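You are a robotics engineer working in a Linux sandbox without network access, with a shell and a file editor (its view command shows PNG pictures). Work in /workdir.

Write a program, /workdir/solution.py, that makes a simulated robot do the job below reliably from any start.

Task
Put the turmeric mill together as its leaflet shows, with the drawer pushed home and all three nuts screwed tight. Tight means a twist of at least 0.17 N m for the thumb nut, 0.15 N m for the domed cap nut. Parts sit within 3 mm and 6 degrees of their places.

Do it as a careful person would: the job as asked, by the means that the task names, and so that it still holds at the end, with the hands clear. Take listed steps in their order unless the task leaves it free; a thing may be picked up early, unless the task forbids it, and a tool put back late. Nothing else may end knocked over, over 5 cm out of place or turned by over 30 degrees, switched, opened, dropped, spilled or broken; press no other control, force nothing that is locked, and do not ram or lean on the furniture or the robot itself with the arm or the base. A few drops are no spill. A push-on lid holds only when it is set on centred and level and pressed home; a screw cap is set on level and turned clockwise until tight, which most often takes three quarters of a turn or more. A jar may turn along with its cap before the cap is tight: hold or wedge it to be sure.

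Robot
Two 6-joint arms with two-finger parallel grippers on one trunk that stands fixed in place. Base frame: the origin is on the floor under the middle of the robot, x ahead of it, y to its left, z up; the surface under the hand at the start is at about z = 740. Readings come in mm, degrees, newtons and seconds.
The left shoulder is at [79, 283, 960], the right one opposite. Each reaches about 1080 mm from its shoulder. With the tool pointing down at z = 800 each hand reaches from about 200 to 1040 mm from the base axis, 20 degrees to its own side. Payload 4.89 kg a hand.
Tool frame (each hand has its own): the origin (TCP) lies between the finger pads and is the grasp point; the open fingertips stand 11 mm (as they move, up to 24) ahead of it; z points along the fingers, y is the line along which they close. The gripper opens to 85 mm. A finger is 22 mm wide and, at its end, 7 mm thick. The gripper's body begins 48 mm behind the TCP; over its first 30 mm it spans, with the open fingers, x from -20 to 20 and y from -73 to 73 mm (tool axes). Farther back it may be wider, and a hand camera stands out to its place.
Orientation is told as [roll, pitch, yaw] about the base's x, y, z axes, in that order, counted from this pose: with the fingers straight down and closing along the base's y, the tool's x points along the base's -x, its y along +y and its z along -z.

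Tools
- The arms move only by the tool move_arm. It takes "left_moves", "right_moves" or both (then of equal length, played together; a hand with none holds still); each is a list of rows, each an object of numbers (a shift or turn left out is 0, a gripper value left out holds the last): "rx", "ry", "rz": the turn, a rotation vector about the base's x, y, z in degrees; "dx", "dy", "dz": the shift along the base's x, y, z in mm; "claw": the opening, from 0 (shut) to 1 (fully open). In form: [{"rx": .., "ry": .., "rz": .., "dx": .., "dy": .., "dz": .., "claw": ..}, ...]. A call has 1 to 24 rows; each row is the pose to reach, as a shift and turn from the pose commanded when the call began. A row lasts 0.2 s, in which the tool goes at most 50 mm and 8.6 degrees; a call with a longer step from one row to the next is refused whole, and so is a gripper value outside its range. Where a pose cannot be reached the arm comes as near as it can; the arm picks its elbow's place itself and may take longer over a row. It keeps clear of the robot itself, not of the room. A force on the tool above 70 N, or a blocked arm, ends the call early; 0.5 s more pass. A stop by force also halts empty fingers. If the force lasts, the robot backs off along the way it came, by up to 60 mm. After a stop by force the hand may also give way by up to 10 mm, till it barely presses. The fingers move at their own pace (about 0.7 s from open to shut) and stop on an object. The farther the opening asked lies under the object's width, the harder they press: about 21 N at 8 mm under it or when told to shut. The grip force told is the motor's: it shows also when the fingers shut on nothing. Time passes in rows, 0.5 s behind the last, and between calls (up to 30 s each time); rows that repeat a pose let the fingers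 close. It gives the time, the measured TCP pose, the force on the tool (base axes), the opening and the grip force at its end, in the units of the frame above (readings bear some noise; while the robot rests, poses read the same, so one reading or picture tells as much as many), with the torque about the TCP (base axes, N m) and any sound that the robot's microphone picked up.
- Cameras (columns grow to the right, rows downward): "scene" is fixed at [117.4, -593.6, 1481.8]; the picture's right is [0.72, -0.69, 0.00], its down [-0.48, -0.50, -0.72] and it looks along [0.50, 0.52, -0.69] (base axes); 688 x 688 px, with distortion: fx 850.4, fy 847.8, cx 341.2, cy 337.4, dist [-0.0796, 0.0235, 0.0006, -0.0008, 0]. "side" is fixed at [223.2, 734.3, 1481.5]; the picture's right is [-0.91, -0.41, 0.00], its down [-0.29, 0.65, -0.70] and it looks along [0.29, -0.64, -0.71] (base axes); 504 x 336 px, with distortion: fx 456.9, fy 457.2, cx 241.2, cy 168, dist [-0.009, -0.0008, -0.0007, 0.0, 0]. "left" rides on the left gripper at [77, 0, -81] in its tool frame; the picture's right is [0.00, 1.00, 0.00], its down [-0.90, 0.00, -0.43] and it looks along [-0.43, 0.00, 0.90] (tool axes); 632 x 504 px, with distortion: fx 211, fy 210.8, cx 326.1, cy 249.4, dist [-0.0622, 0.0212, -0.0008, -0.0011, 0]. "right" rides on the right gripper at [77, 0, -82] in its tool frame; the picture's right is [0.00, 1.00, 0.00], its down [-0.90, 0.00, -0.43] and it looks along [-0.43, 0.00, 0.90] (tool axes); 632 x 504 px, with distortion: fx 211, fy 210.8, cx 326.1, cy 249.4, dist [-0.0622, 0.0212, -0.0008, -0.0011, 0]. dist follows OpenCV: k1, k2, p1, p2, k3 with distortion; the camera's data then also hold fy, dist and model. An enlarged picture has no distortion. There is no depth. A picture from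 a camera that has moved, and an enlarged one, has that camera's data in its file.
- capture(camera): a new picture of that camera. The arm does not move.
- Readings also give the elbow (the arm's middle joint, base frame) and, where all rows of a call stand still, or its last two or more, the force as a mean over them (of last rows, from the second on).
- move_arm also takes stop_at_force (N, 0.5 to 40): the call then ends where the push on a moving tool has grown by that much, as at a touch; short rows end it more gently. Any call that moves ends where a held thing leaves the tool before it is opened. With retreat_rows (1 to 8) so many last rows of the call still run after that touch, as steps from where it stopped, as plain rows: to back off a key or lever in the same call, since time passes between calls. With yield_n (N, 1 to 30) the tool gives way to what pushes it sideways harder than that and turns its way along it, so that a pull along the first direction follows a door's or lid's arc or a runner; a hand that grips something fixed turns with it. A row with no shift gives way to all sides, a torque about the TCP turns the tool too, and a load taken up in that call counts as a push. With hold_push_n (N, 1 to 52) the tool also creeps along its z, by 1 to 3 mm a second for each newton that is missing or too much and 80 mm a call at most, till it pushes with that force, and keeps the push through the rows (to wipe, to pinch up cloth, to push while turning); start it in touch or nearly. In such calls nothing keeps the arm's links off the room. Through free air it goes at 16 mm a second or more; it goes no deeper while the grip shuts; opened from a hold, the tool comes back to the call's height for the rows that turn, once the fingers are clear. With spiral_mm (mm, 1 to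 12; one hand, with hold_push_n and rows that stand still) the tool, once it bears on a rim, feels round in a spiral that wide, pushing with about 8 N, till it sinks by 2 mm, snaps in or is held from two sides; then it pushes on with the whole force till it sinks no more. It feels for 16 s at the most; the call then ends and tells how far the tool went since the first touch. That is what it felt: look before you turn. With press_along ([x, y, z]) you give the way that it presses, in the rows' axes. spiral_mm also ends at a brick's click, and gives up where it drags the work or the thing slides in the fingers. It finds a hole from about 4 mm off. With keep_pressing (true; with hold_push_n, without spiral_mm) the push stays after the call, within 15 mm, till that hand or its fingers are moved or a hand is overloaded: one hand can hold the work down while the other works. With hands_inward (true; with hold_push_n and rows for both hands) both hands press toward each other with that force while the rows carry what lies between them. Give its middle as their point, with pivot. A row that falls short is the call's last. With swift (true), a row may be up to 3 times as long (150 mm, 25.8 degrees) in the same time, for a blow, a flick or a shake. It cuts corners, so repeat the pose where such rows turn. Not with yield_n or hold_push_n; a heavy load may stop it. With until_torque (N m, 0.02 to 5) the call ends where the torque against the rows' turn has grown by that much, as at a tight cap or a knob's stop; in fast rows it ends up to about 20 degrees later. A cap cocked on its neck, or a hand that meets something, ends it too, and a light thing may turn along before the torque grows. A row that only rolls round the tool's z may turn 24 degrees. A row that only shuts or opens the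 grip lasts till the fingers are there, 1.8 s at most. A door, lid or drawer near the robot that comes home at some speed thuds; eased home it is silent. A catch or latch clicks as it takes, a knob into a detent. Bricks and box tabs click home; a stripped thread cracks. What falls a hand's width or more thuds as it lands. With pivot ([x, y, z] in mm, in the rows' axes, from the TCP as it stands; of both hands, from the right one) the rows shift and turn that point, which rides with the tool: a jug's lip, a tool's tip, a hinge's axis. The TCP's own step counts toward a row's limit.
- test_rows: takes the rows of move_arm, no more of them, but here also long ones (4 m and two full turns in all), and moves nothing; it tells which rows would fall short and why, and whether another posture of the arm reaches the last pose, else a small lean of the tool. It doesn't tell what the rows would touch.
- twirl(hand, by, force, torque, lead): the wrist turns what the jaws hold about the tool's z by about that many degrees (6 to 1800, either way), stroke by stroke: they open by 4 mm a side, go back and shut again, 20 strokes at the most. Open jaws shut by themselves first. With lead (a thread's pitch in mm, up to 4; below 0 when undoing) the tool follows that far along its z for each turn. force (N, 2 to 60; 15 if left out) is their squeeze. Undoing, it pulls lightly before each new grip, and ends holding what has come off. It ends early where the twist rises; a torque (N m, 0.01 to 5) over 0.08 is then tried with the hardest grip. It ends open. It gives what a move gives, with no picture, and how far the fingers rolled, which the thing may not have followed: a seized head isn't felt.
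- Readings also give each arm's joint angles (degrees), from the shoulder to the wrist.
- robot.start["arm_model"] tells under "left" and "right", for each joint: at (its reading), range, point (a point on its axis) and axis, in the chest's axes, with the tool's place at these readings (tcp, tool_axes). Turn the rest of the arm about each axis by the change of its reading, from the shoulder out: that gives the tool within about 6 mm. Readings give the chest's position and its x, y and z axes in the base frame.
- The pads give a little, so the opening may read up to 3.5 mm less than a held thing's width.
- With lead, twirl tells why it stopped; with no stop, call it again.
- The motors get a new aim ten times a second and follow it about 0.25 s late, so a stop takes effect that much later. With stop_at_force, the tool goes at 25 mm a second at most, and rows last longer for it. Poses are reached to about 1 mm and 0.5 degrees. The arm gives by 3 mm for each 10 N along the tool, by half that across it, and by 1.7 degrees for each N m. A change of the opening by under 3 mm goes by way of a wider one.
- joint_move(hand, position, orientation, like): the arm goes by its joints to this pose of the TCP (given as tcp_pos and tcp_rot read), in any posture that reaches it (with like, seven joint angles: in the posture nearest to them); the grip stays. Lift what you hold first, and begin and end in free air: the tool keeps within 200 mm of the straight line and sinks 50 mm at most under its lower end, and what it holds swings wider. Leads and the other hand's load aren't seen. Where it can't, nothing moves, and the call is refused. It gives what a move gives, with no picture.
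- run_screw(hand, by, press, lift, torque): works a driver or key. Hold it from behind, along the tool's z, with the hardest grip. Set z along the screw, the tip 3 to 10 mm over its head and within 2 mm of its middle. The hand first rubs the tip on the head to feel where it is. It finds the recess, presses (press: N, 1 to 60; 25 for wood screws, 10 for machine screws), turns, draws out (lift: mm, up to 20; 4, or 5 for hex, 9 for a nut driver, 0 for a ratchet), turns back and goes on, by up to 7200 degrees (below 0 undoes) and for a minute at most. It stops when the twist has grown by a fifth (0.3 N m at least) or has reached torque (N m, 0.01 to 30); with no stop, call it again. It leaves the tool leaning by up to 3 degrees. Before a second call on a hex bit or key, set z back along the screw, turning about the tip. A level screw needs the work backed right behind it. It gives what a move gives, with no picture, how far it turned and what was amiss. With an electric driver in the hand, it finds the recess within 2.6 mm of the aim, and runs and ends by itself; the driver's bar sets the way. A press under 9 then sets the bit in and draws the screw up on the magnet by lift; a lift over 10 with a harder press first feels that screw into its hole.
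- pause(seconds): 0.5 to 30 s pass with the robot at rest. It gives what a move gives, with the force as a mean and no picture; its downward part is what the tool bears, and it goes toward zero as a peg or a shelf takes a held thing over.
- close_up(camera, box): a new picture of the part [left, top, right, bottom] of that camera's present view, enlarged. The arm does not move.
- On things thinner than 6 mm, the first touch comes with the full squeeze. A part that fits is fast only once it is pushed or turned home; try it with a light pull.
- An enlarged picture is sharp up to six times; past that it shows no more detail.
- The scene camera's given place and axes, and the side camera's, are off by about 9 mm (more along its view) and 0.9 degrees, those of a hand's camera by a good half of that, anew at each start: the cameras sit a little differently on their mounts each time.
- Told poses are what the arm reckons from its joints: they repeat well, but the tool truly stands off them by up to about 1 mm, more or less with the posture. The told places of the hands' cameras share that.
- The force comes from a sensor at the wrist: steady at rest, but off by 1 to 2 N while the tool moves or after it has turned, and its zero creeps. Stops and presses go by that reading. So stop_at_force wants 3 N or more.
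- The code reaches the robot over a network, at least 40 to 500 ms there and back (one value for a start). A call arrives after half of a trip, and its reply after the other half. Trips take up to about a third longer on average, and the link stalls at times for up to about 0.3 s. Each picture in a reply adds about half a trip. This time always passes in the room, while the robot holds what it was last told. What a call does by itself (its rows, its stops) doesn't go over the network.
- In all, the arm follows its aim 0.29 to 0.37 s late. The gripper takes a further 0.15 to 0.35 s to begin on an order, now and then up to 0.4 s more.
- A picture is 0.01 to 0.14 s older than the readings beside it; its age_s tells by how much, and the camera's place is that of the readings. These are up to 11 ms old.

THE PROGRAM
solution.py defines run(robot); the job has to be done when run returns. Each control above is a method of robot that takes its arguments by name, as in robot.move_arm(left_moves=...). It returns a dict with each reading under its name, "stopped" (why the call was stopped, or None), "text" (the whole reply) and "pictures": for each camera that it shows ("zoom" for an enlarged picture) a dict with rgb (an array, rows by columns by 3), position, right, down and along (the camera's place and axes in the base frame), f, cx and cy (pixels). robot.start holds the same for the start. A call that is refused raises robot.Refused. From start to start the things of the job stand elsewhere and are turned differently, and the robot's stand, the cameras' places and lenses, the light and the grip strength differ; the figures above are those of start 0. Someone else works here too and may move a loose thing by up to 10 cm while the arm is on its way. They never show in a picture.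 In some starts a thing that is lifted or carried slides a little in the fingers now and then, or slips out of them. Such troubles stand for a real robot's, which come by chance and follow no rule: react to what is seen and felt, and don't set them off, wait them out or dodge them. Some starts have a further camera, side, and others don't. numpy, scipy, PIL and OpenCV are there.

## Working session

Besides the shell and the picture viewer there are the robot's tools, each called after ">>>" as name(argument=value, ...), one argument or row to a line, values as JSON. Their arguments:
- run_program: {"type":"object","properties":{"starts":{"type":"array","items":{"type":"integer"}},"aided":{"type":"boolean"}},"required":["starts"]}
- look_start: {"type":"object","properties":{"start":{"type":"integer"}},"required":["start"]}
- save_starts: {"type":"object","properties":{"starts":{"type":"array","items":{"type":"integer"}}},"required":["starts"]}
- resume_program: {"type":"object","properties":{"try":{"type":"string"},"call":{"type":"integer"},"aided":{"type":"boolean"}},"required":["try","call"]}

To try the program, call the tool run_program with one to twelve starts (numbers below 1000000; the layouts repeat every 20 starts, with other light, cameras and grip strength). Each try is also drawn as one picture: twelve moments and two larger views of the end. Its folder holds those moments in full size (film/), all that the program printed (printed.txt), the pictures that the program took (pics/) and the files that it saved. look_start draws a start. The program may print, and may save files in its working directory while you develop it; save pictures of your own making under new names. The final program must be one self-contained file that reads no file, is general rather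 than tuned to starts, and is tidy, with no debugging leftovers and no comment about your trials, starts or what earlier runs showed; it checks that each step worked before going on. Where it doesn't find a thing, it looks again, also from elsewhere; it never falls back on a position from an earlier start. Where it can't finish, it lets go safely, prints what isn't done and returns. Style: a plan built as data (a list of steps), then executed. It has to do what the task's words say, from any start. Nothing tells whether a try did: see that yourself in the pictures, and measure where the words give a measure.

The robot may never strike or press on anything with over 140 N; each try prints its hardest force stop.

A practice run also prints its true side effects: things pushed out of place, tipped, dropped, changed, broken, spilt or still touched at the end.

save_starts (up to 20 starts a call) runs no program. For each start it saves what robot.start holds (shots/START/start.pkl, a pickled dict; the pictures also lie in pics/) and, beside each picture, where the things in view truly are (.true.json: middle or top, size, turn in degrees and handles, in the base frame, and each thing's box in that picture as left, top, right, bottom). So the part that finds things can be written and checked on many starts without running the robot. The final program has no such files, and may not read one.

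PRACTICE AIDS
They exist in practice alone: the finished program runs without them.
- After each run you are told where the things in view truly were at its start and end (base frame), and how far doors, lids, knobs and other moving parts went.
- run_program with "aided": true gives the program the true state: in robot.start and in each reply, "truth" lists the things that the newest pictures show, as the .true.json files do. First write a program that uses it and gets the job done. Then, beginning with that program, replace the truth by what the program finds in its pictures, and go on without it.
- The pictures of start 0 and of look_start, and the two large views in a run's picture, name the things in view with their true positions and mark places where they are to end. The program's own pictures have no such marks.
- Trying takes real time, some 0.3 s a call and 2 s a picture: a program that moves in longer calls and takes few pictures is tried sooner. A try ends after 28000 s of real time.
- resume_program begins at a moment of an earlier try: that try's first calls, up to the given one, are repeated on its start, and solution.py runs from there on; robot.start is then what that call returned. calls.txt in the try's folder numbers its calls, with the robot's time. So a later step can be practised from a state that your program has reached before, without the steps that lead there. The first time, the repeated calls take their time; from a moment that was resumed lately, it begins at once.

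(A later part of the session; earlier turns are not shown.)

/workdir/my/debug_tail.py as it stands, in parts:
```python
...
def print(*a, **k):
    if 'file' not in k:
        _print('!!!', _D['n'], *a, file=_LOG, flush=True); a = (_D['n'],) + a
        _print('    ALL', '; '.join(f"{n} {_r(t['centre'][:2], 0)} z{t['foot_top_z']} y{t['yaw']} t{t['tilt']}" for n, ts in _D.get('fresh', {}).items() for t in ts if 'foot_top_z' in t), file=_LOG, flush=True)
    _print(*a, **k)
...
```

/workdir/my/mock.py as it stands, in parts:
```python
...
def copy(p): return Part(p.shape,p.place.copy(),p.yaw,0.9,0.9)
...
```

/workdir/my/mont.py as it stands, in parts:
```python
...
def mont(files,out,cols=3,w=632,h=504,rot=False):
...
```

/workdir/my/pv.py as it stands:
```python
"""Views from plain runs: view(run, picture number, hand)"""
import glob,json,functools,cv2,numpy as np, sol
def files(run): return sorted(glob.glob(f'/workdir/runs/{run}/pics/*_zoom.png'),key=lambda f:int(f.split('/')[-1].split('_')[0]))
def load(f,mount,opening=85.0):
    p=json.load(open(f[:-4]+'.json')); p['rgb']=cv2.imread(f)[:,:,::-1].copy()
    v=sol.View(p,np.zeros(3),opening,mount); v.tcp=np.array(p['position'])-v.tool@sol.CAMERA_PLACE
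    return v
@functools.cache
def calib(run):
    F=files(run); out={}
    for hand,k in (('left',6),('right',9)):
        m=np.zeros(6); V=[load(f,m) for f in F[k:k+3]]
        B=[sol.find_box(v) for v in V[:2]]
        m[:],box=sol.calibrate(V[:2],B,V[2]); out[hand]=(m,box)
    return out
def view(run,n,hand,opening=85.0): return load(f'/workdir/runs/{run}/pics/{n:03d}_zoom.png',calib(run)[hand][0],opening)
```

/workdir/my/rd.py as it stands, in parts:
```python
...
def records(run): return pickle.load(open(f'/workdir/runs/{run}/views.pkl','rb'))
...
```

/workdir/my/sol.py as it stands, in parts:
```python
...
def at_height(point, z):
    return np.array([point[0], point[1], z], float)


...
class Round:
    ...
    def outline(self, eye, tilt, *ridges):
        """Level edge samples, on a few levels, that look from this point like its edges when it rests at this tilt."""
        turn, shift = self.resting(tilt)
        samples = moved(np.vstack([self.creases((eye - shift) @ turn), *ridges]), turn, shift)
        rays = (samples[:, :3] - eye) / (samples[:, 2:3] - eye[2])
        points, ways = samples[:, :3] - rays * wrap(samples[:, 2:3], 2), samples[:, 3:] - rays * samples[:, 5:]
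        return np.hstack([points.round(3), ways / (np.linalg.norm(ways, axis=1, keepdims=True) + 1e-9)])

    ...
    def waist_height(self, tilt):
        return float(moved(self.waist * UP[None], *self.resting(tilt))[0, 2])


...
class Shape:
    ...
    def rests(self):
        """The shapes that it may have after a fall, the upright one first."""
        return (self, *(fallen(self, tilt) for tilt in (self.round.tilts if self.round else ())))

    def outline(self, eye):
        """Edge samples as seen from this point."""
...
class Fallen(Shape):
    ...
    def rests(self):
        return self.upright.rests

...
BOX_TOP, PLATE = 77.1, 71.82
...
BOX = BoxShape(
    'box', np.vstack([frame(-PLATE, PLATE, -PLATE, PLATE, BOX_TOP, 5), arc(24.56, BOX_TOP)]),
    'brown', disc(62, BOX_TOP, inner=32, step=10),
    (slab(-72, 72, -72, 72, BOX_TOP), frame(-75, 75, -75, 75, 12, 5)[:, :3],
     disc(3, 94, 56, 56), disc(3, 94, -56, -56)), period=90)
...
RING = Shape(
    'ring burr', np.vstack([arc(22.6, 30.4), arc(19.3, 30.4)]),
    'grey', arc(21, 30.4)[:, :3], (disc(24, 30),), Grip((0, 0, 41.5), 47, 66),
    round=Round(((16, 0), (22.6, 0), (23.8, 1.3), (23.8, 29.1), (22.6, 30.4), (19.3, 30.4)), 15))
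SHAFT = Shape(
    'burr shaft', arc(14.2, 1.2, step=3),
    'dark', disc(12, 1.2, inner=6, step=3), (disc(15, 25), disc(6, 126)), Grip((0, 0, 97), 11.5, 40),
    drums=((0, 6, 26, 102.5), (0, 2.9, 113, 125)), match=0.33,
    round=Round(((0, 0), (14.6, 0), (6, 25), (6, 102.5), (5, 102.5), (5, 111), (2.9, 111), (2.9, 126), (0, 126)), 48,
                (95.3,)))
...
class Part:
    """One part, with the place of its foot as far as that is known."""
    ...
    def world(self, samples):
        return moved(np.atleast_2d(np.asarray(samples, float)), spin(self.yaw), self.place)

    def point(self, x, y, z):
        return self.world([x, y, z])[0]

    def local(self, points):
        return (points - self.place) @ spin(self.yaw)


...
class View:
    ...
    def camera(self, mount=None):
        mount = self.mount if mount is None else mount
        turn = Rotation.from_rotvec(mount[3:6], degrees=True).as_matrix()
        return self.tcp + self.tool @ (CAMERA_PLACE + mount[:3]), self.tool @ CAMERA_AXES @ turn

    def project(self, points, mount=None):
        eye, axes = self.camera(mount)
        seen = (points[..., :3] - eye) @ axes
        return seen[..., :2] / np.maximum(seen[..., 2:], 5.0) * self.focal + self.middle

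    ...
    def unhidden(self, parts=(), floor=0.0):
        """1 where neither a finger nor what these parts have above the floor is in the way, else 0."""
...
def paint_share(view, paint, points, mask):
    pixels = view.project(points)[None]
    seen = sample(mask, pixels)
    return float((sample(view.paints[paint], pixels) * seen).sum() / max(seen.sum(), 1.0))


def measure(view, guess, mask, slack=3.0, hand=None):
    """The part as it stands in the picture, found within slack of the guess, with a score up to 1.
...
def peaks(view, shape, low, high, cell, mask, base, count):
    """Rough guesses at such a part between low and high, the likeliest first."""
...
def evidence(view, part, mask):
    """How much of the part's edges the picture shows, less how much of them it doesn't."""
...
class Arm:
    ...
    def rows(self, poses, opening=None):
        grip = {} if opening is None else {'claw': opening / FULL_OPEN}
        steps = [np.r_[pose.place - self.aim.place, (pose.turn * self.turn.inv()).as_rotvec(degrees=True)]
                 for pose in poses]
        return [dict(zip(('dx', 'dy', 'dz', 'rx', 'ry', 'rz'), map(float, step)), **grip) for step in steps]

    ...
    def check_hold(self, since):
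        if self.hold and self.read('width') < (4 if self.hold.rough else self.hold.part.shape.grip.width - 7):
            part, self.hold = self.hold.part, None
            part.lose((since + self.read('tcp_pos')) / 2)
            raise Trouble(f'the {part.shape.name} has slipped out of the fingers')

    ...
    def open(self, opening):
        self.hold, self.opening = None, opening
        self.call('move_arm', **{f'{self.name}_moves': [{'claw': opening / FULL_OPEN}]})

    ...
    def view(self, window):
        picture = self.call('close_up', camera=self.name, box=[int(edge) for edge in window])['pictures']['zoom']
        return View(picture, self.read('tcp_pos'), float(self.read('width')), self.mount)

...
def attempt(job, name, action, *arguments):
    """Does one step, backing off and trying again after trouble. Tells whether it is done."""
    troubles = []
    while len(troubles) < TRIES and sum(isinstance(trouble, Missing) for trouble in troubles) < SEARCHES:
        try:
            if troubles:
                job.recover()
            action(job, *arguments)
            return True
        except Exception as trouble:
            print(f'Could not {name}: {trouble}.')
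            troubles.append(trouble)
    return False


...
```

View /workdir/my/a.jpg

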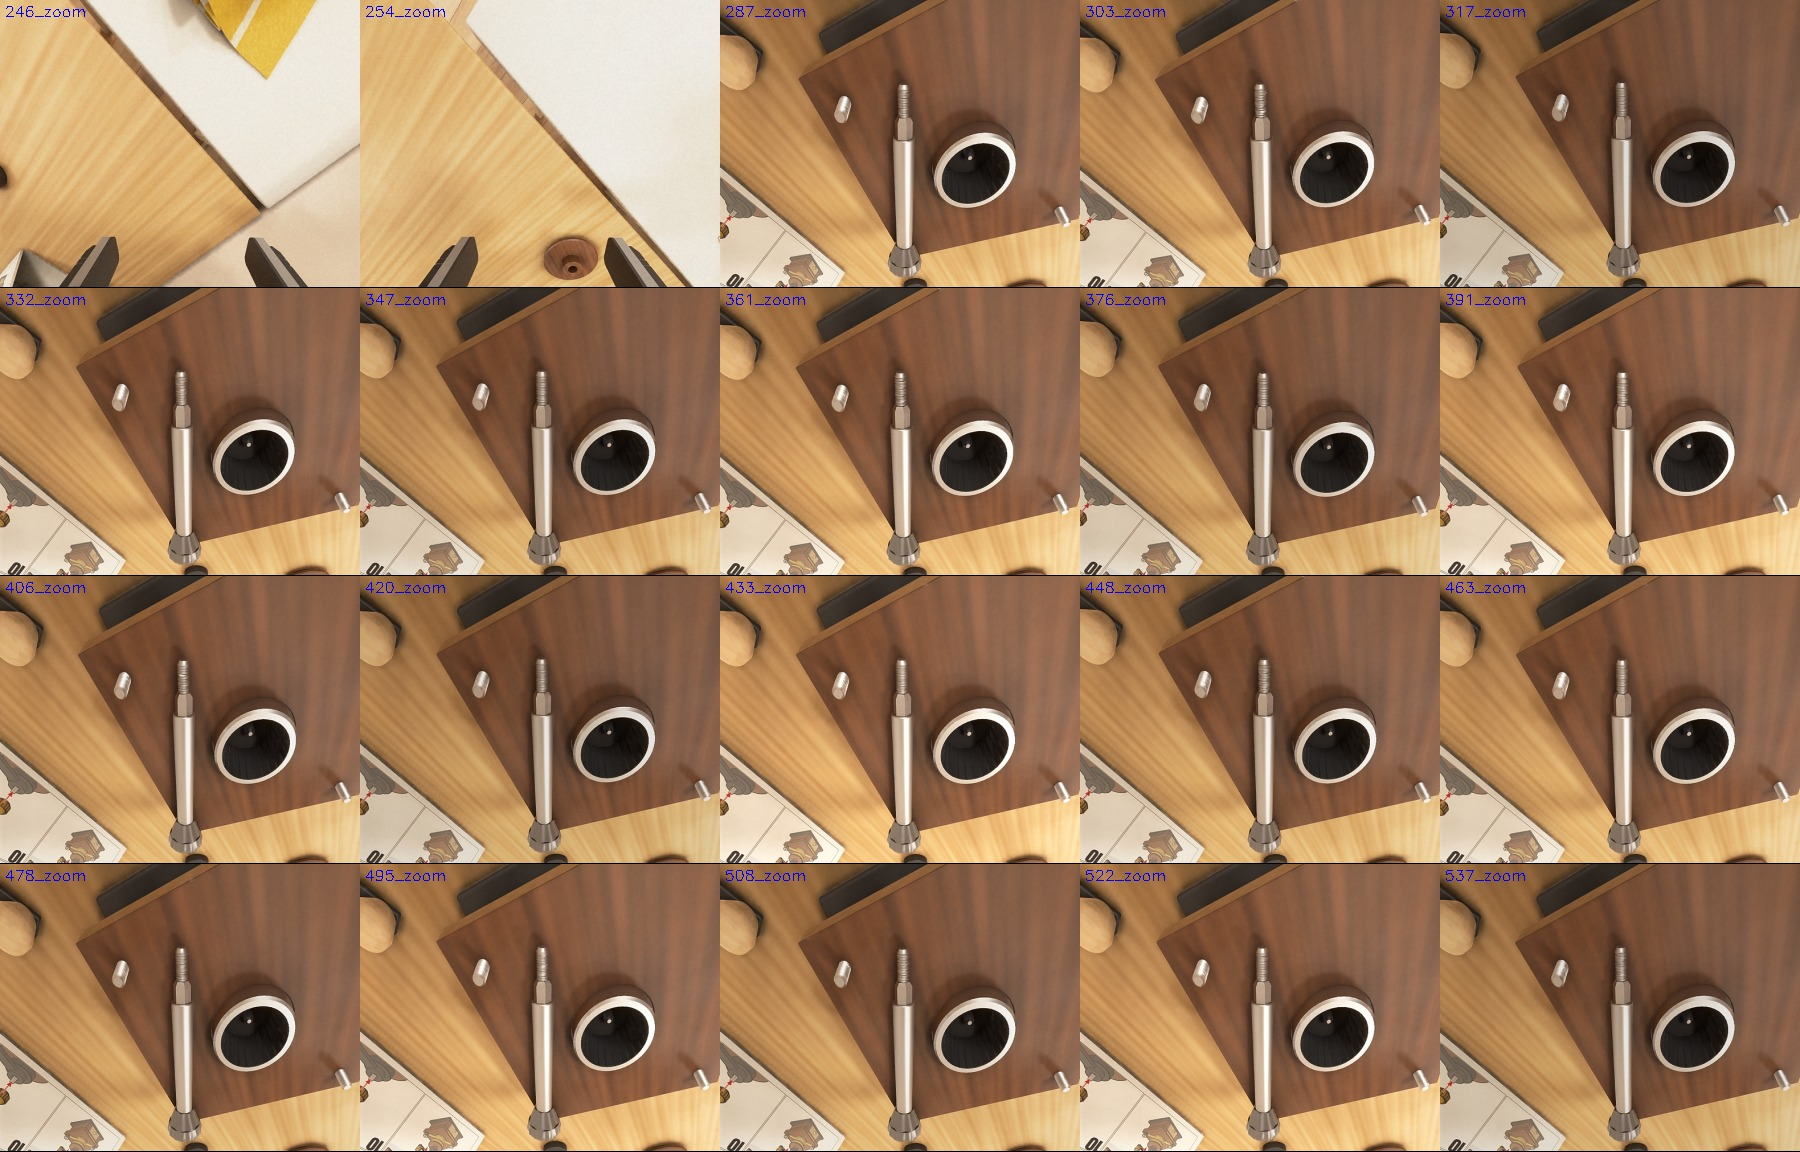

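```bash
cd /workdir/my; cat > t2.py <<'EOF'
import pv,sol,numpy as np,json,cv2,mont
from sol import *
np.set_printoptions(precision=1,suppress=True)
run='030_start120'
C=pv.calib(run); L=[]
rest=SHAFT.rests[1]
for n in (287,303,317):
  for hand in ('left','right'):
    v=pv.view(run,n,hand,40); box=C[hand][1]; box=Part(BOX,box.place,box.yaw-180)
    ring=Part(RING,box.point(0,0,60))
    mask=v.unhidden(); im=v.rgb[:,:,::-1].copy()
    print(n,hand,'box',round(measure(v,box,v.unhidden([ring]),4).clarity,2))
    g=Part(rest,at_height([621.2,-5.6],box.place[2]+BOX_TOP),243)
    s=measure(v,g,mask,8.0)
    print('   ',s.place,'%.0f'%s.yaw,'sc %.2f cl %.2f ev %.0f'%(s.score,s.clarity,evidence(v,s,mask)),{k:round(paint_share(v,k,s.world(rest.painted),mask),2) for k in ('glare','grey','dark','wood','brown')})
    for p in v.project(s.world(rest.outline(s.local(v.camera()[0])))): cv2.circle(im,tuple(int(x) for x in p),0,(0,255,0),-1)
    L.append(im)
mont.mont(L[:2],'a.jpg',2,w=632,h=504)
print(rest.grips, rest.round.waist_height(95.3))
EOF
python3 t2.py; sed -n 1,200p debug_tail.py | head -80; ls /workdir/my
```

```text
287 left box 0.17
    [614.3  -8.6 818.2] 248 sc 0.30 cl 0.36 ev -66 {'glare': 0.0, 'grey': 0.15, 'dark': 0.58, 'wood': 0.32, 'brown': 0.56}
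287 right box 0.47
    [620.9  -6.6 817.6] 243 sc 0.23 cl 0.74 ev 43 {'glare': 0.09, 'grey': 0.98, 'dark': 0.14, 'wood': 0.0, 'brown': 0.08}
303 left box 0.17
    [615.7  -6.6 818.2] 246 sc 0.30 cl 0.33 ev -72 {'glare': 0.01, 'grey': 0.18, 'dark': 0.62, 'wood': 0.3, 'brown': 0.57}
303 right box 0.46
    [621.   -6.4 817.6] 243 sc 0.23 cl 0.75 ev 45 {'glare': 0.07, 'grey': 0.98, 'dark': 0.14, 'wood': 0.0, 'brown': 0.09}
317 left box 0.17
    [617.4  -3.4 818.2] 247 sc 0.30 cl 0.34 ev -64 {'glare': 0.0, 'grey': 0.18, 'dark': 0.62, 'wood': 0.3, 'brown': 0.56}
317 right box 0.44
    [621.2  -6.5 817.6] 243 sc 0.21 cl 0.75 ev 43 {'glare': 0.03, 'grey': 0.98, 'dark': 0.15, 'wood': 0.0, 'brown': 0.09}
(Grip(spot=(0, 0, np.float64(27.743202970452835)), width=11.5, opening=40, turns=(0, 180), pitch=0.0, ahead=0.0, rough=False), Grip(spot=(np.float64(2.927666530362405), 0, np.float64(28.918057072219092)), width=11.5, opening=40, turns=(180,), pitch=np.float64(31.766666666666666), ahead=0.0, rough=False)) 10.89374977971793


# ======================================================================= DEBUG (not in the final file)
import pickle as _pk, sys as _sys, time as _time, io as _io, base64 as _b64, traceback as _tb
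_LOG = open('log.txt', 'w'); _D = dict(n=0, truth={}, fresh={}, views=[], stop=None, resume=None, clock=0, inner=0, step='')
_NAMES = {'box': 'mill box', 'drawer': 'mill drawer', 'hopper': 'mill hopper', 'lid': 'hopper lid', 'collar': 'grind collar', 'crank': 'mill crank', 'cap nut': 'domed cap nut'}
def _log(*a):
    print(*a, file=_LOG, flush=True)
def _r(v, k=1):
    return np.round(np.asarray(v, float), k).tolist()
def _where():
    f, out = _sys._getframe(2), []
    while f:
        if f.f_code.co_name not in ('call', 'attempt', '_attempt', 'run', '_run', '<module>', '<genexpr>', 'wrapped') and 'Pose' in f.f_globals:
            out.append(f.f_code.co_name)
        f = f.f_back
    return '<'.join(out[:4])
class _Proxy:
    def __init__(s, robot):
        s._r, s.start, s.Refused = robot, robot.start, robot.Refused
    def __getattr__(s, name):
        def wrapped(**kw):
            where = _where()
            try:
                r = getattr(s._r, name)(**kw)
            except s.Refused as e:
                _log('REFUSED', name, where, e); raise
            _D['n'] += 1; _D['clock'] = r.get('clock', _D['clock'])
            if 'truth' in r:
                fresh = {}
                for t in r['truth']: fresh.setdefault(t['name'], []).append(t)
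                _D['truth'].update(fresh); _D['fresh'] = fresh
            hands = [h for h in ('left', 'right') if h + '_moves' in kw or kw.get('hand') == h] or (['left', 'right'] if name == 'pause' else [])
            if name == 'close_up' or name == 'capture':
                _log(_D['n'], name, kw, where)
            for h in hands:
                rows = kw.get(h + '_moves', [])
                extra = [l[:110] for l in r['text'].split('\n') if not l.startswith(('left_', 'right_', 'clock', 'chest', 'left j', 'right j'))]
                _log(_D['n'], r['clock'], h[0], where, len(rows), {k: v for k, v in kw.items() if not k.endswith('moves')} or '', r[h + '_tcp_pos'], r[h + '_tcp_rot'], 'F', r[h + '_contact_force'], 'T', r[h + '_ft_torque'], 'w', r[h + '_width'], r[h + '_gripper_force'], 'STOP' if r['stopped'] else '', extra or '')
                arm = _D.get('job') and _D['job'].arms[h == 'right']
                if arm and arm.hold and 'truth' in r:
                    e = _truth(arm.hold.part_at(Pose(np.array(r[h + '_tcp_pos']), r[h + '_tcp_rot'][2])))
                    if e: _log('      held', e)
                if 'truth' in r and _D['step'].startswith(('screw', 'point', 'put the crank')) and 'roll' in where or 'hand_over' in where:
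                    names = ['thumb nut'] if 'thumb' in _D['step'] else ['burr shaft', 'mill crank', 'domed cap nut']
                    _log('      T', ' | '.join(f"{t['name'][-5:]} {t['yaw']:.0f} z{t['foot_top_z'][0]:.0f} t{t['tilt']}" for n in names for t in _D['fresh'].get(n, [])))
            return r
        return wrapped
def _truth(part):
    ts = _D.get('fresh', {}).get(_NAMES.get(part.shape.name, part.shape.name))
    if not ts: return ''
    def foot(t):
        p = at_height(t['centre'], t['foot_top_z'][0]) - (38.5 * heading(t['yaw']) if part.shape is CRANK else 0)
        return p, t
    p, t = min(map(foot, ts), key=lambda o: gap(o[0], part.place))
    dy = wrap(part.yaw - t['yaw'] - 45 * (part.shape is HOPPER), part.shape.period) if part.shape.period else 0
    return f"ERR {_r(part.place - p)} yaw {dy:.1f} tilt {t['tilt']}"
def _wrap(name, show):
    inner = globals()[name]
    def wrapped(*a, **k):
        _D['inner'] += 1
        try: out = inner(*a, **k)
        finally: _D['inner'] -= 1
        if not _D['inner']: _log('   ', name, show(a, out))
        return out
    globals()[name] = wrapped
def _part(p):
    return 'None' if p is None else f'{p.shape.name} {_r(p.place)} yaw {p.yaw:.1f} score {p.score:.2f} {_truth(p)}'
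def _keep(view, what):
    _D['views'].append((view.number, {k: v for k, v in vars(view).items() if k in ('focal', 'middle', 'tool', 'tcp', 'opening')}, view.mount.copy(), what))
_wrap('measure', lambda a, o: (_keep(a[0], (a[1].shape.name, a[1].place.copy(), a[1].yaw, _where())), f'{_part(o)} moved {_r(o.place - a[1].place)} {o.yaw - a[1].yaw:.1f}')[1])
_wrap('find_part', lambda a, o: a[1].name + ' -> ' + _part(o))
_wrap('find_resting', lambda a, o: f'view {a[0].number} {a[1].name} -> tilt {o and o.shape.tilt} ' + _part(o))
_wrap('find_hexagon', lambda a, o: f"{o and (_r(o.place), round(o.yaw % 60, 1))} true {_D['truth'].get('burr shaft', [{'yaw': 0}])[0]['yaw'] % 60}")
_wrap('find_box', lambda a, o: _part(o))
_wrap('calibrate', lambda a, o: f'{_r(o[0], 2)} {_part(o[1])}')
_wrap('opening_contrast', lambda a, o: f'{a[1].yaw:.0f} {o:.2f} {_truth(a[1])}')
_view = Arm.view
def _v(self, window):
    v = _view(self, window); v.number = _D['n']; _keep(v, (self.name, _D.get('fresh'))); return v
a.jpg
b.jpg
build.py
c.jpg
cal0.pkl
cal0.py
cal1.py
cal2.py
cal3.pkl
cal3.py
col.py
crankdata.py
d.jpg
data.py
dbg.py
debug_tail.py
e1.py
e2.py
e3.py
e4.py
ed.py
geo.py
held.py
hexdata.py
hexlog.py
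lay.py
layouts.png
lg.sh
m1.txt
m2.txt
mk.sh
mkdrop.py
mkresume.py
mock.py
mock_extra.py
mont.py
mount0.pkl
o1
o2
p1.pkl
p2.pkl
probe2.py
probe_lib.py
pv.py
rd.py
rest.pkl
rest_data.py
scenes0.jpg
scenes12.jpg
scenes18.jpg
scenes6.jpg
show.py
slips.py
slips2.py
sol.py
sol_old.py
src
src_run017
src_run019
src_run020
src_run023
src_run024
src_run028
src_run030
st.py
strokes.py
t1.py
t10.py
t11.py
t12.py
t13.py
t14.py
t15.py
t16.py
t17.py
t18.py
t19.py
t2.py
t20.py
t21.py
t22.py
t23.py
t24.py
t25.py
t26.py
t3.py
t4.py
t5.py
t6.py
t7.py
t8.py
t9.py
t_bare.py
t_cl.py
t_dr.py
t_dr2.py
t_m.py
truth.txt
vis0.py
x_cycle.py
x_drop.py
x_hex.py
x_lay.py
x_lost.py
x_resume.py
x_stop.py
```

View /workdir/my/a.jpg

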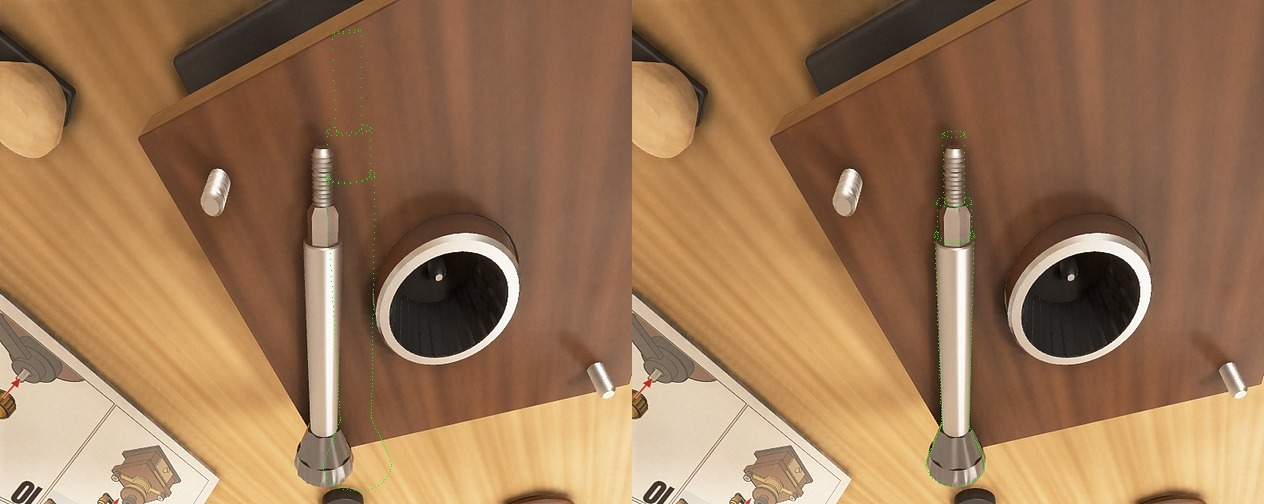

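```bash
cd /workdir/my; cat rest_data.py | head -50; sed -n 80,140p debug_tail.py
```

```text
import re,glob,numpy as np
def cases(pattern='018_start*'):
    out=[]
    for f in sorted(glob.glob(f'/workdir/runs/{pattern}/log.txt')):
        run=f.split('/')[-2]; stray=None
        for l in open(f):
            m=re.match(r' +STRAYS (\d+)',l)
            if m: stray=int(m[1])
            m=re.match(r' +RESTING (\d+) (.*) expected (.*) real (.*) truth (.*)',l)
            if m:
                exp,real,tr=[eval(x) for x in m.groups()[2:]]
                if exp is None and tr is None: continue
                tilt=tr[0] if tr else exp[0]; yaw=None
                if exp and abs(min(exp[0],360-exp[0])-tilt)<8: yaw=(exp[1]+180*(exp[0]==270))%360
                out.append(dict(run=run,call=int(m[1]),name=m[2],tilt=tilt,yaw=yaw,centre=tr and tr[1],stray=stray)); stray=None
    return out
if __name__=='__main__':
    import rd,cv2,sys; from mont import mont
    L=[]
    for c in cases():
        if c['name'] in sys.argv[1:]:
            v=rd.view(c['run'],c['call']); p=v.guesses[0][1]+[0,0,10]; h=int({'ring burr':36,'collar':30,'burr shaft':85}.get(c['name'],18)*v.scale(p))
            im=cv2.resize(cv2.getRectSubPix(v.rgb[:,:,::-1].copy(),(2*h,2*h),tuple(map(float,v.project(p[None])[0]))),(180,180),interpolation=cv2.INTER_AREA)
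            cv2.putText(im,f"{c['run'][9:]}:{c['call']} t{c['tilt']} y{c['yaw']}",(2,12),0,0.42,(255,0,0),1); L.append(im)
    mont(L,'a.jpg',8,180,180)
    v = _view(self, window); v.number = _D['n']; _keep(v, (self.name, _D.get('fresh'))); return v
Arm.view = _v
def _constants():
    named = {k: v for k, v in globals().items() if isinstance(v, Shape)}
    for i, step in enumerate(PLAN):
        for j, a in enumerate(step[2:]):
            named[f'{step[0]}/{j}'] = a
            if hasattr(a, 'seat'): named[f'{step[0]}/{j}s'] = a.seat
    return named
def _dump(job):
    names = {id(v): k for k, v in _constants().items()}
    class P(_pk.Pickler):
        def persistent_id(s, o):
            if isinstance(o, _Proxy): return 'robot'
            if isinstance(o, View) or (isinstance(o, dict) and ('rgb' in o or 'pictures' in o)): return 'none'
            if isinstance(o, type) and o.__module__ == __name__: return 'class ' + o.__name__
            return names.get(id(o))
    b = _io.BytesIO(); P(b).dump(job); return b.getvalue()
def _load(data, robot):
    named = _constants()
    class U(_pk.Unpickler):
        def persistent_load(s, k):
            return robot if k == 'robot' else None if k == 'none' else globals()[k[6:]] if k.startswith('class ') else named[k]
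    return U(_io.BytesIO(data)).load()
_attempt0 = attempt
class _End(BaseException): pass
def _attempt(job, name, *a):
    _D['job'] = job; _D['step'] = name; action = a[0]
    def traced(*b):
        try: return action(*b)
        except Trouble: raise
        except Exception:
            _log(_tb.format_exc()); raise
    a = (traced,) + a[1:]
    if name == _D['stop']: raise _End()
    _log(f'### {name} @call {_D["n"]} clock {_D["clock"]} cpu {_time.process_time():.0f}')
    try: open(f'state_{_D["n"]}_{name.replace(" ", "_")}.pkl', 'wb').write(_dump(job))
    except Exception as e: _log('no state', repr(e))
    try: return _attempt0(job, name, *a)
    finally: _pk.dump(_D['views'], open('views.pkl', 'wb'))
attempt = _attempt
_print = print
def print(*a, **k):
    if 'file' not in k:
        _print('!!!', _D['n'], *a, file=_LOG, flush=True); a = (_D['n'],) + a
        _print('    ALL', '; '.join(f"{n} {_r(t['centre'][:2], 0)} z{t['foot_top_z']} y{t['yaw']} t{t['tilt']}" for n, ts in _D.get('fresh', {}).items() for t in ts if 'foot_top_z' in t), file=_LOG, flush=True)
    _print(*a, **k)
_run, _Job = run, Job
def run(robot):
    global Job, PLAN
    robot = _Proxy(robot)
    if _D['resume']:
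        _D['n'], name, data, lens = _D['resume']
        job = _load(_b64.b64decode(data), robot)
        readings = dict(robot.start)
        for arm in job.arms:
            arm.readings = {**readings} if arm is job.arms[0] else job.arms[0].readings
            arm.lens = dict(lens[arm.name], rgb=np.zeros((504, 632, 3)))
        job.views = []
        k = [s[0] for s in PLAN].index(name)
        _keepc = _constants(); globals()['_constants'] = lambda: _keepc
```

```bash
cd /workdir/my; cat > t4.py <<'EOF'
import rd,sol,glob,numpy as np,os,pickle,cv2,mont
from sol import *
np.set_printoptions(precision=1,suppress=True)
rest=SHAFT.rests[1]; rows=[]; L=[]
for f in sorted(glob.glob('/workdir/runs/*/views.pkl')):
    run=f.split('/')[-2]
    if int(run[:3])<18: continue
    try: R=rd.records(run)
    except Exception as e: continue
    cnt=0
    for r in R:
        if len(r[3])!=2 or not r[3][1]: continue
        ts=r[3][1].get('burr shaft')
        if not ts or not 80<ts[0]['tilt']<110: continue
        t=ts[0]
        if t['centre'][2]>840: continue
        try: v=rd.view(run,r[0])
        except Exception as e: continue
        base=740.5+BOX_TOP*(t['centre'][2]>800)
        c=at_height(t['centre'],base); px=v.project(c[None])[0]
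        if not(100<px[0]<530 and 80<px[1]<420): continue
        mask=v.unhidden(); best=None
        for paint in ('dark','grey'):
            sh=replace(rest,paint=paint)
            for g in peaks(v,sh,c[:2]-20,c[:2]+20,1.0,mask,base,1):
                for tt in (0,180):
                    s=measure(v,replace(g,yaw=g.yaw+tt),mask)
                    if best is None or s.clarity>best.clarity: best=s
        if best is None or best.clarity<0.6: continue
        P={k:paint_share(v,k,best.world(rest.painted),mask) for k in ('glare','grey','dark','wood','brown','black')}
        print(run,r[0],'base %.0f cam z %.0f cl %.2f'%(base,v.camera()[0][2],best.clarity),' '.join('%s %.2f'%kv for kv in P.items()))
        rows.append((run,r[0],best.place,best.yaw))
        cnt+=1
        if cnt>=5: break
pickle.dump(rows,open('lying.pkl','wb'))
EOF
time python3 t4.py
```

```text
018_start0 37 base 740 cam z 1115 cl 0.66 glare 0.06 grey 0.68 dark 0.61 wood 0.14 brown 0.38 black 0.36
018_start0 39 base 740 cam z 934 cl 0.65 glare 0.09 grey 0.82 dark 0.35 wood 0.10 brown 0.14 black 0.17
018_start0 42 base 740 cam z 869 cl 0.61 glare 0.08 grey 0.85 dark 0.35 wood 0.08 brown 0.18 black 0.20
018_start11 136 base 740 cam z 1111 cl 0.68 glare 0.04 grey 0.61 dark 0.56 wood 0.05 brown 0.67 black 0.23
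018_start11 138 base 740 cam z 931 cl 0.63 glare 0.03 grey 0.74 dark 0.49 wood 0.05 brown 0.45 black 0.28
018_start11 140 base 740 cam z 867 cl 0.62 glare 0.07 grey 0.70 dark 0.49 wood 0.07 brown 0.43 black 0.25
018_start5 110 base 740 cam z 1123 cl 0.66 glare 0.02 grey 0.66 dark 0.50 wood 0.10 brown 0.55 black 0.23
018_start5 112 base 740 cam z 943 cl 0.67 glare 0.05 grey 0.80 dark 0.37 wood 0.05 brown 0.42 black 0.21
018_start6 37 base 740 cam z 1115 cl 0.89 glare 0.04 grey 0.87 dark 0.37 wood 0.03 brown 0.34 black 0.22
018_start6 39 base 740 cam z 934 cl 0.90 glare 0.05 grey 0.87 dark 0.39 wood 0.04 brown 0.28 black 0.20
018_start6 41 base 740 cam z 916 cl 0.73 glare 0.00 grey 0.75 dark 0.51 wood 0.19 brown 0.29 black 0.22
018_start6 51 base 740 cam z 866 cl 0.69 glare 0.00 grey 0.88 dark 0.42 wood 0.04 brown 0.20 black 0.20
019_start25 90 base 740 cam z 1126 cl 0.82 glare 0.02 grey 0.91 dark 0.55 wood 0.01 brown 0.45 black 0.33
019_start25 92 base 740 cam z 951 cl 0.70 glare 0.05 grey 0.89 dark 0.46 wood 0.03 brown 0.38 black 0.25
029_start209 72 base 818 cam z 1128 cl 0.77 glare 0.08 grey 0.59 dark 0.59 wood 0.00 brown 0.33 black 0.52
029_start209 74 base 818 cam z 948 cl 0.69 glare 0.08 grey 0.97 dark 0.12 wood 0.00 brown 0.25 black 0.04
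029_start209 85 base 818 cam z 1019 cl 0.83 glare 0.08 grey 0.69 dark 0.47 wood 0.00 brown 0.05 black 0.41
029_start209 99 base 818 cam z 1019 cl 0.79 glare 0.08 grey 0.85 dark 0.46 wood 0.00 brown 0.08 black 0.34
029_start209 113 base 818 cam z 1018 cl 0.80 glare 0.10 grey 0.86 dark 0.47 wood 0.00 brown 0.09 black 0.35
real	0m50.154s
user	0m47.869s
sys	0m2.389s
```

```bash
cd /workdir/my; grep -h -c "" /dev/null; for f in ../runs/0{19,20,21,22,23,24,25,26,27,28,30}_start*/printed.txt; do grep -H "slipped out" $f | sed 's#../runs/##; s#/printed.txt##; s/Could not //; s/has slipped out of the fingers//' ; done | cut -c1-120; ls -d ../runs/0{19,20,21,22,23,24,25,26,27,28,30}_start* | wc -l; cat mkdrop.py; cat x_drop.py | cut -c1-220 | head -50
```

```text
0
019_start20:72 stand the burr shaft in it: the burr shaft .
019_start20:131 screw the first thumb nut tight: the thumb nut .
019_start20:144 screw the first thumb nut tight: the thumb nut .
019_start20:413 put the crank on: the crank .
019_start22:31 slide the drawer in: the cap nut .
019_start22:308 put the crank on: the crank .
019_start22:331 put the crank on: the crank .
019_start22:357 put the crank on: the crank .
019_start25:30 slide the drawer in: the crank .
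019_start25:42 slide the drawer in: the crank .
019_start25:86 stand the burr shaft in it: the burr shaft .
019_start39:115 screw the first thumb nut tight: the thumb nut .
020_start22:30 slide the drawer in: the cap nut .
020_start22:43 slide the drawer in: the drawer .
020_start22:310 put the crank on: the crank .
020_start40:319 screw the cap nut tight: the cap nut .
020_start40:388 screw the cap nut tight: the cap nut .
020_start41:283 screw the second thumb nut tight: the thumb nut .
020_start42:40 slide the drawer in: the drawer .
020_start42:78 slide the drawer in: the drawer .
020_start45:176 screw the second thumb nut tight: the thumb nut .
020_start45:293 put the crank on: the crank .
020_start45:307 put the crank on: the crank .
020_start48:34 slide the drawer in: the drawer .
020_start48:264 put the lid on: the lid .
020_start48:311 put the crank on: the crank .
022_start48:313 put the crank on: the crank .
022_start48:332 put the crank on: the crank .
022_start48:385 screw the cap nut tight: the cap nut .
023_start51:259 put the lid on: the lid .
023_start53:47 slide the drawer in: the drawer .
023_start57:31 slide the drawer in: the drawer .
023_start59:79 set the hopper on its studs: the hopper .
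023_start59:287 put the collar on: the collar .
023_start59:335 put the crank on: the crank .
023_start60:30 slide the drawer in: the cap nut .
023_start60:77 set the ring burr in: the ring burr .
023_start60:299 put the lid on: the lid .
023_start61:40 slide the drawer in: the drawer .
023_start61:203 screw the second thumb nut tight: the thumb nut .
023_start63:345 screw the cap nut tight: the cap nut .
024_start65:59 set the ring burr in: the ring burr .
024_start65:192 screw the second thumb nut tight: the thumb nut .
024_start66:59 set the ring burr in: the ring burr .
024_start69:80 set the hopper on its studs: the hopper .
024_start70:106 screw the first thumb nut tight: the thumb nut .
024_start72:94 screw the first thumb nut tight: the thumb nut .
024_start72:106 screw the first thumb nut tight: the thumb nut .
025_start69:80 set the hopper on its studs: the hopper .
028_start83:53 slide the drawer in: the drawer .
028_start83:96 set the ring burr in: the ring burr .
028_start90:306 put the crank on: the crank .
028_start98:39 slide the drawer in: the drawer .
028_start98:84 set the ring burr in: the ring burr .
028_start98:139 set the ring burr in: the ring burr .
028_start98:367 put the collar on: the collar .
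028_start98:396 put the crank on: the crank .
028_start98:449 screw the cap nut tight: the cap nut .
030_start113:set the ring burr in: the ring burr .
030_start113:put the collar on: the collar .
030_start113:put the crank on: the crank .
030_start120:slide the drawer in: the drawer .
030_start120:stand the burr shaft in it: the burr shaft .
80
from lay import truth
S=[{'ring burr':(8,0),'lid':(2,0)},{'ring burr':(45,-20),'collar':(2,0)},{'burr shaft':(5,0),'crank':(1,0)},{'burr shaft':(35,-25),'thumb nut':(4,0)},
{'hopper':(3,0),'cap nut':(4,0)},{'thumb nut':(40,0),'lid':(12,0)},{'thumb nut':(100,0),'collar':(15,0)},{'ring burr':(14,5),'cap nut':(0,40)},{'thumb nut':(0,5),'crank':(0,10)},{'burr shaft':(0,14),'cap nut':(1,0)}]
T=[([t for t in truth(n) if t['name']=='mill box'][0]['centre'][:2],s) for n,s in enumerate(S)]
print(T)
open('x_drop.py','w').write(f'''
_STAGE={T!r}
_lower=Job.lower
def _staged(self,arm,seat,yaw):
    off=min(_STAGE,key=lambda s:gap(s[0],self.box.place))[1].pop(seat.shape.name,None)
    if off is None: return _lower(self,arm,seat,yaw)
    place=self.box.point(seat.spot[0]+off[0],seat.spot[1]+off[1],seat.entry+10)
    self.travel(arm,arm.unwound(arm.hold.pose_for(place,yaw+arm.hold.turn)))
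    part=arm.hold.part
    arm.open(part.shape.grip.opening); part.lose(arm.aim.place)
    raise Trouble(f'STAGED DROP {{off}}')
Job.lower=_staged
''')

_STAGE=[([568.0, -17.0], {'ring burr': (8, 0), 'lid': (2, 0)}), ([606.0, -118.0], {'ring burr': (45, -20), 'collar': (2, 0)}), ([649.0, -73.0], {'burr shaft': (5, 0), 'crank': (1, 0)}), ([668.0, -109.0], {'burr shaft': (
_lower=Job.lower
def _staged(self,arm,seat,yaw):
    off=min(_STAGE,key=lambda s:gap(s[0],self.box.place))[1].pop(seat.shape.name,None)
    if off is None: return _lower(self,arm,seat,yaw)
    place=self.box.point(seat.spot[0]+off[0],seat.spot[1]+off[1],seat.entry+10)
    self.travel(arm,arm.unwound(arm.hold.pose_for(place,yaw+arm.hold.turn)))
    part=arm.hold.part
    arm.open(part.shape.grip.opening); part.lose(arm.aim.place)
    raise Trouble(f'STAGED DROP {off}')
Job.lower=_staged
```

```bash
cd /workdir/my; for r in 029_start203 029_start209 029_start202; do echo == $r; grep -n -E '^!!!|find_resting|ALL' ../runs/$r/log.txt | awk '{ if ($0 ~ /ALL/) { match($0,/burr shaft[^;]*/); print "   ALL", substr($0,RSTART,RLENGTH) } else print substr($0,1,170) }' | head -24; done
```

```text
== 029_start203
91:!!! 46 Could not slide the drawer in: the drawer caught on the box.
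   ALL burr shaft [807.0, -51.0] z[740.0, 866.0] y-121.0 t0
165:!!! 94 Could not stand the burr shaft in it: STAGED DROP (35, -25).
   ALL burr shaft [636.0, -138.0] z[818.0, 944.0] y-106.0 t0
174:    find_resting view 100 burr shaft -> tilt None None
177:    find_resting view 102 burr shaft -> tilt None None
180:    find_resting view 104 burr shaft -> tilt None None
184:    find_resting view 107 burr shaft -> tilt 95.3 burr shaft [607.3, -156.9, 817.9] yaw 402.2 score 0.49 ERR [-28.7, -18.9, -0.1] yaw 148.2 tilt 0
214:    find_resting view 129 burr shaft -> tilt None None
217:    find_resting view 131 burr shaft -> tilt None None
221:    find_resting view 134 burr shaft -> tilt None None
225:    find_resting view 137 burr shaft -> tilt 95.3 burr shaft [608.0, -156.1, 817.9] yaw 402.1 score 0.50 ERR [-28.0, -18.1, -0.1] yaw 148.1 tilt 0
234:    find_resting view 143 burr shaft -> tilt None None
237:    find_resting view 145 burr shaft -> tilt None None
241:    find_resting view 148 burr shaft -> tilt None None
245:    find_resting view 151 burr shaft -> tilt 95.3 burr shaft [733.6, -108.0, 817.9] yaw 75.9 score 0.36 ERR [97.6, 30.0, -0.1] yaw -178.1 tilt 0
297:!!! 195 Could not stand the burr shaft in it: the burr shaft could not be taken.
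   ALL burr shaft [636.0, -138.0] z[818.0, 944.0] y-106.0 t0
368:    find_resting view 254 burr shaft -> tilt None None
371:    find_resting view 256 burr shaft -> tilt None None
374:    find_resting view 258 burr shaft -> tilt None None
378:    find_resting view 261 burr shaft -> tilt 95.3 burr shaft [609.5, -159.3, 817.9] yaw 220.3 score 0.68 ERR [-26.5, -21.3, -0.1] yaw -33.7 tilt 0
387:    find_resting view 267 burr shaft -> tilt None None
390:    find_resting view 269 burr shaft -> tilt None None
== 029_start209
123:!!! 68 Could not stand the burr shaft in it: STAGED DROP (0, 14).
   ALL burr shaft [407.0, -72.0] z[794.0, 861.0] y-87.0 t105
132:    find_resting view 74 burr shaft -> tilt None None
136:    find_resting view 77 burr shaft -> tilt None None
140:    find_resting view 80 burr shaft -> tilt None None
144:    find_resting view 83 burr shaft -> tilt None None
147:    find_resting view 85 burr shaft -> tilt 95.3 burr shaft [524.9, -57.6, 817.0] yaw 274.3 score 0.40 ERR [117.9, 14.4, 23.0] yaw 1.3 tilt 105
156:    find_resting view 91 burr shaft -> tilt None None
159:    find_resting view 93 burr shaft -> tilt None None
162:    find_resting view 95 burr shaft -> tilt None None
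165:    find_resting view 97 burr shaft -> tilt None None
168:    find_resting view 99 burr shaft -> tilt 95.3 burr shaft [524.8, -57.5, 817.0] yaw 274.3 score 0.40 ERR [117.8, 14.5, 23.0] yaw 1.3 tilt 105
177:    find_resting view 105 burr shaft -> tilt None None
180:    find_resting view 107 burr shaft -> tilt None None
183:    find_resting view 109 burr shaft -> tilt None None
186:    find_resting view 111 burr shaft -> tilt None None
189:    find_resting view 113 burr shaft -> tilt 95.3 burr shaft [524.8, -57.6, 817.0] yaw 274.4 score 0.40 ERR [117.8, 14.4, 23.0] yaw 1.4 tilt 105
198:    find_resting view 119 burr shaft -> tilt None None
201:    find_resting view 121 burr shaft -> tilt None None
204:    find_resting view 123 burr shaft -> tilt None None
207:    find_resting view 125 burr shaft -> tilt None None
210:    find_resting view 127 burr shaft -> tilt 95.3 burr shaft [525.0, -57.4, 817.0] yaw 274.4 score 0.41 ERR [118.0, 14.6, 23.0] yaw 1.4 tilt 105
219:    find_resting view 133 burr shaft -> tilt None None
222:    find_resting view 135 burr shaft -> tilt None None
== 029_start202
151:!!! 86 Could not stand the burr shaft in it: STAGED DROP (5, 0).
   ALL burr shaft [649.0, -73.0] z[800.0, 926.0] y-80.0 t1
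164:    find_resting view 94 burr shaft -> tilt 0.0 burr shaft [509.9, -74.3, 740.7] yaw -0.0 score 0.71 ERR [-0.1, -0.3, 0.7] yaw 0.0 tilt 0
200:!!! 117 Could not set the hopper on its studs: the hopper has slid in the fingers.
   ALL burr shaft [650.0, -74.0] z[800.0, 926.0] y-82.0 t0
421:    find_resting view 239 thumb nut -> tilt 0.0 thumb nut [444.6, -309.1, 740.6] yaw -0.0 score 0.95 ERR [0.6, -0.1, 0.6] yaw 0.0 tilt 0
631:!!! 353 Could not put the crank on: the crank has slipped out of the fingers.
   ALL burr shaft [650.0, -74.0] z[800.0, 926.0] y-82.0 t0
640:    find_resting view 359 crank -> tilt 0.0 crank [796.2, -134.1, 740.6] yaw 282.9 score 0.93 ERR [0.9, 0.4, 0.6] yaw -0.1 tilt 0
798:!!! 446 The mill is put together.
   ALL burr shaft [650.0, -74.0] z[800.0, 926.0] y91.0 t0
```

```bash
cd /workdir/my; python3 rd.py -w480 a.jpg 4 029_start203:98,107,137,151 029_start209:72,74,85,99; grep -n "^98 \|^72 " ../runs/029_start20[39]/log.txt | cut -c1-200
```

```text
../runs/029_start203/log.txt:132:72 167.9 r move<travel<pick<fetch 9  [490.2, -2.0, 857.2] [-0.1, 0.0, 169.8] F [-0.3, 0.1, -0.3] T [-0.01, -0.05, 0.0] w 66.5 0.0  
../runs/029_start203/log.txt:170:98 close_up {'camera': 'right', 'box': [168, 30, 484, 282]} view<_v<more_views<search
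../runs/029_start209/log.txt:128:72 close_up {'camera': 'left', 'box': [168, 30, 484, 282]} view<_v<more_views<search
../runs/029_start209/log.txt:166:98 214.4 r move<travel<inspect<search 4  [499.6, -113.2, 936.9] [0.3, 0.1, -0.2] F [-0.1, 0.3, 0.4] T [0.01, -0.01, -0.01] w 85.2 0.0  
```

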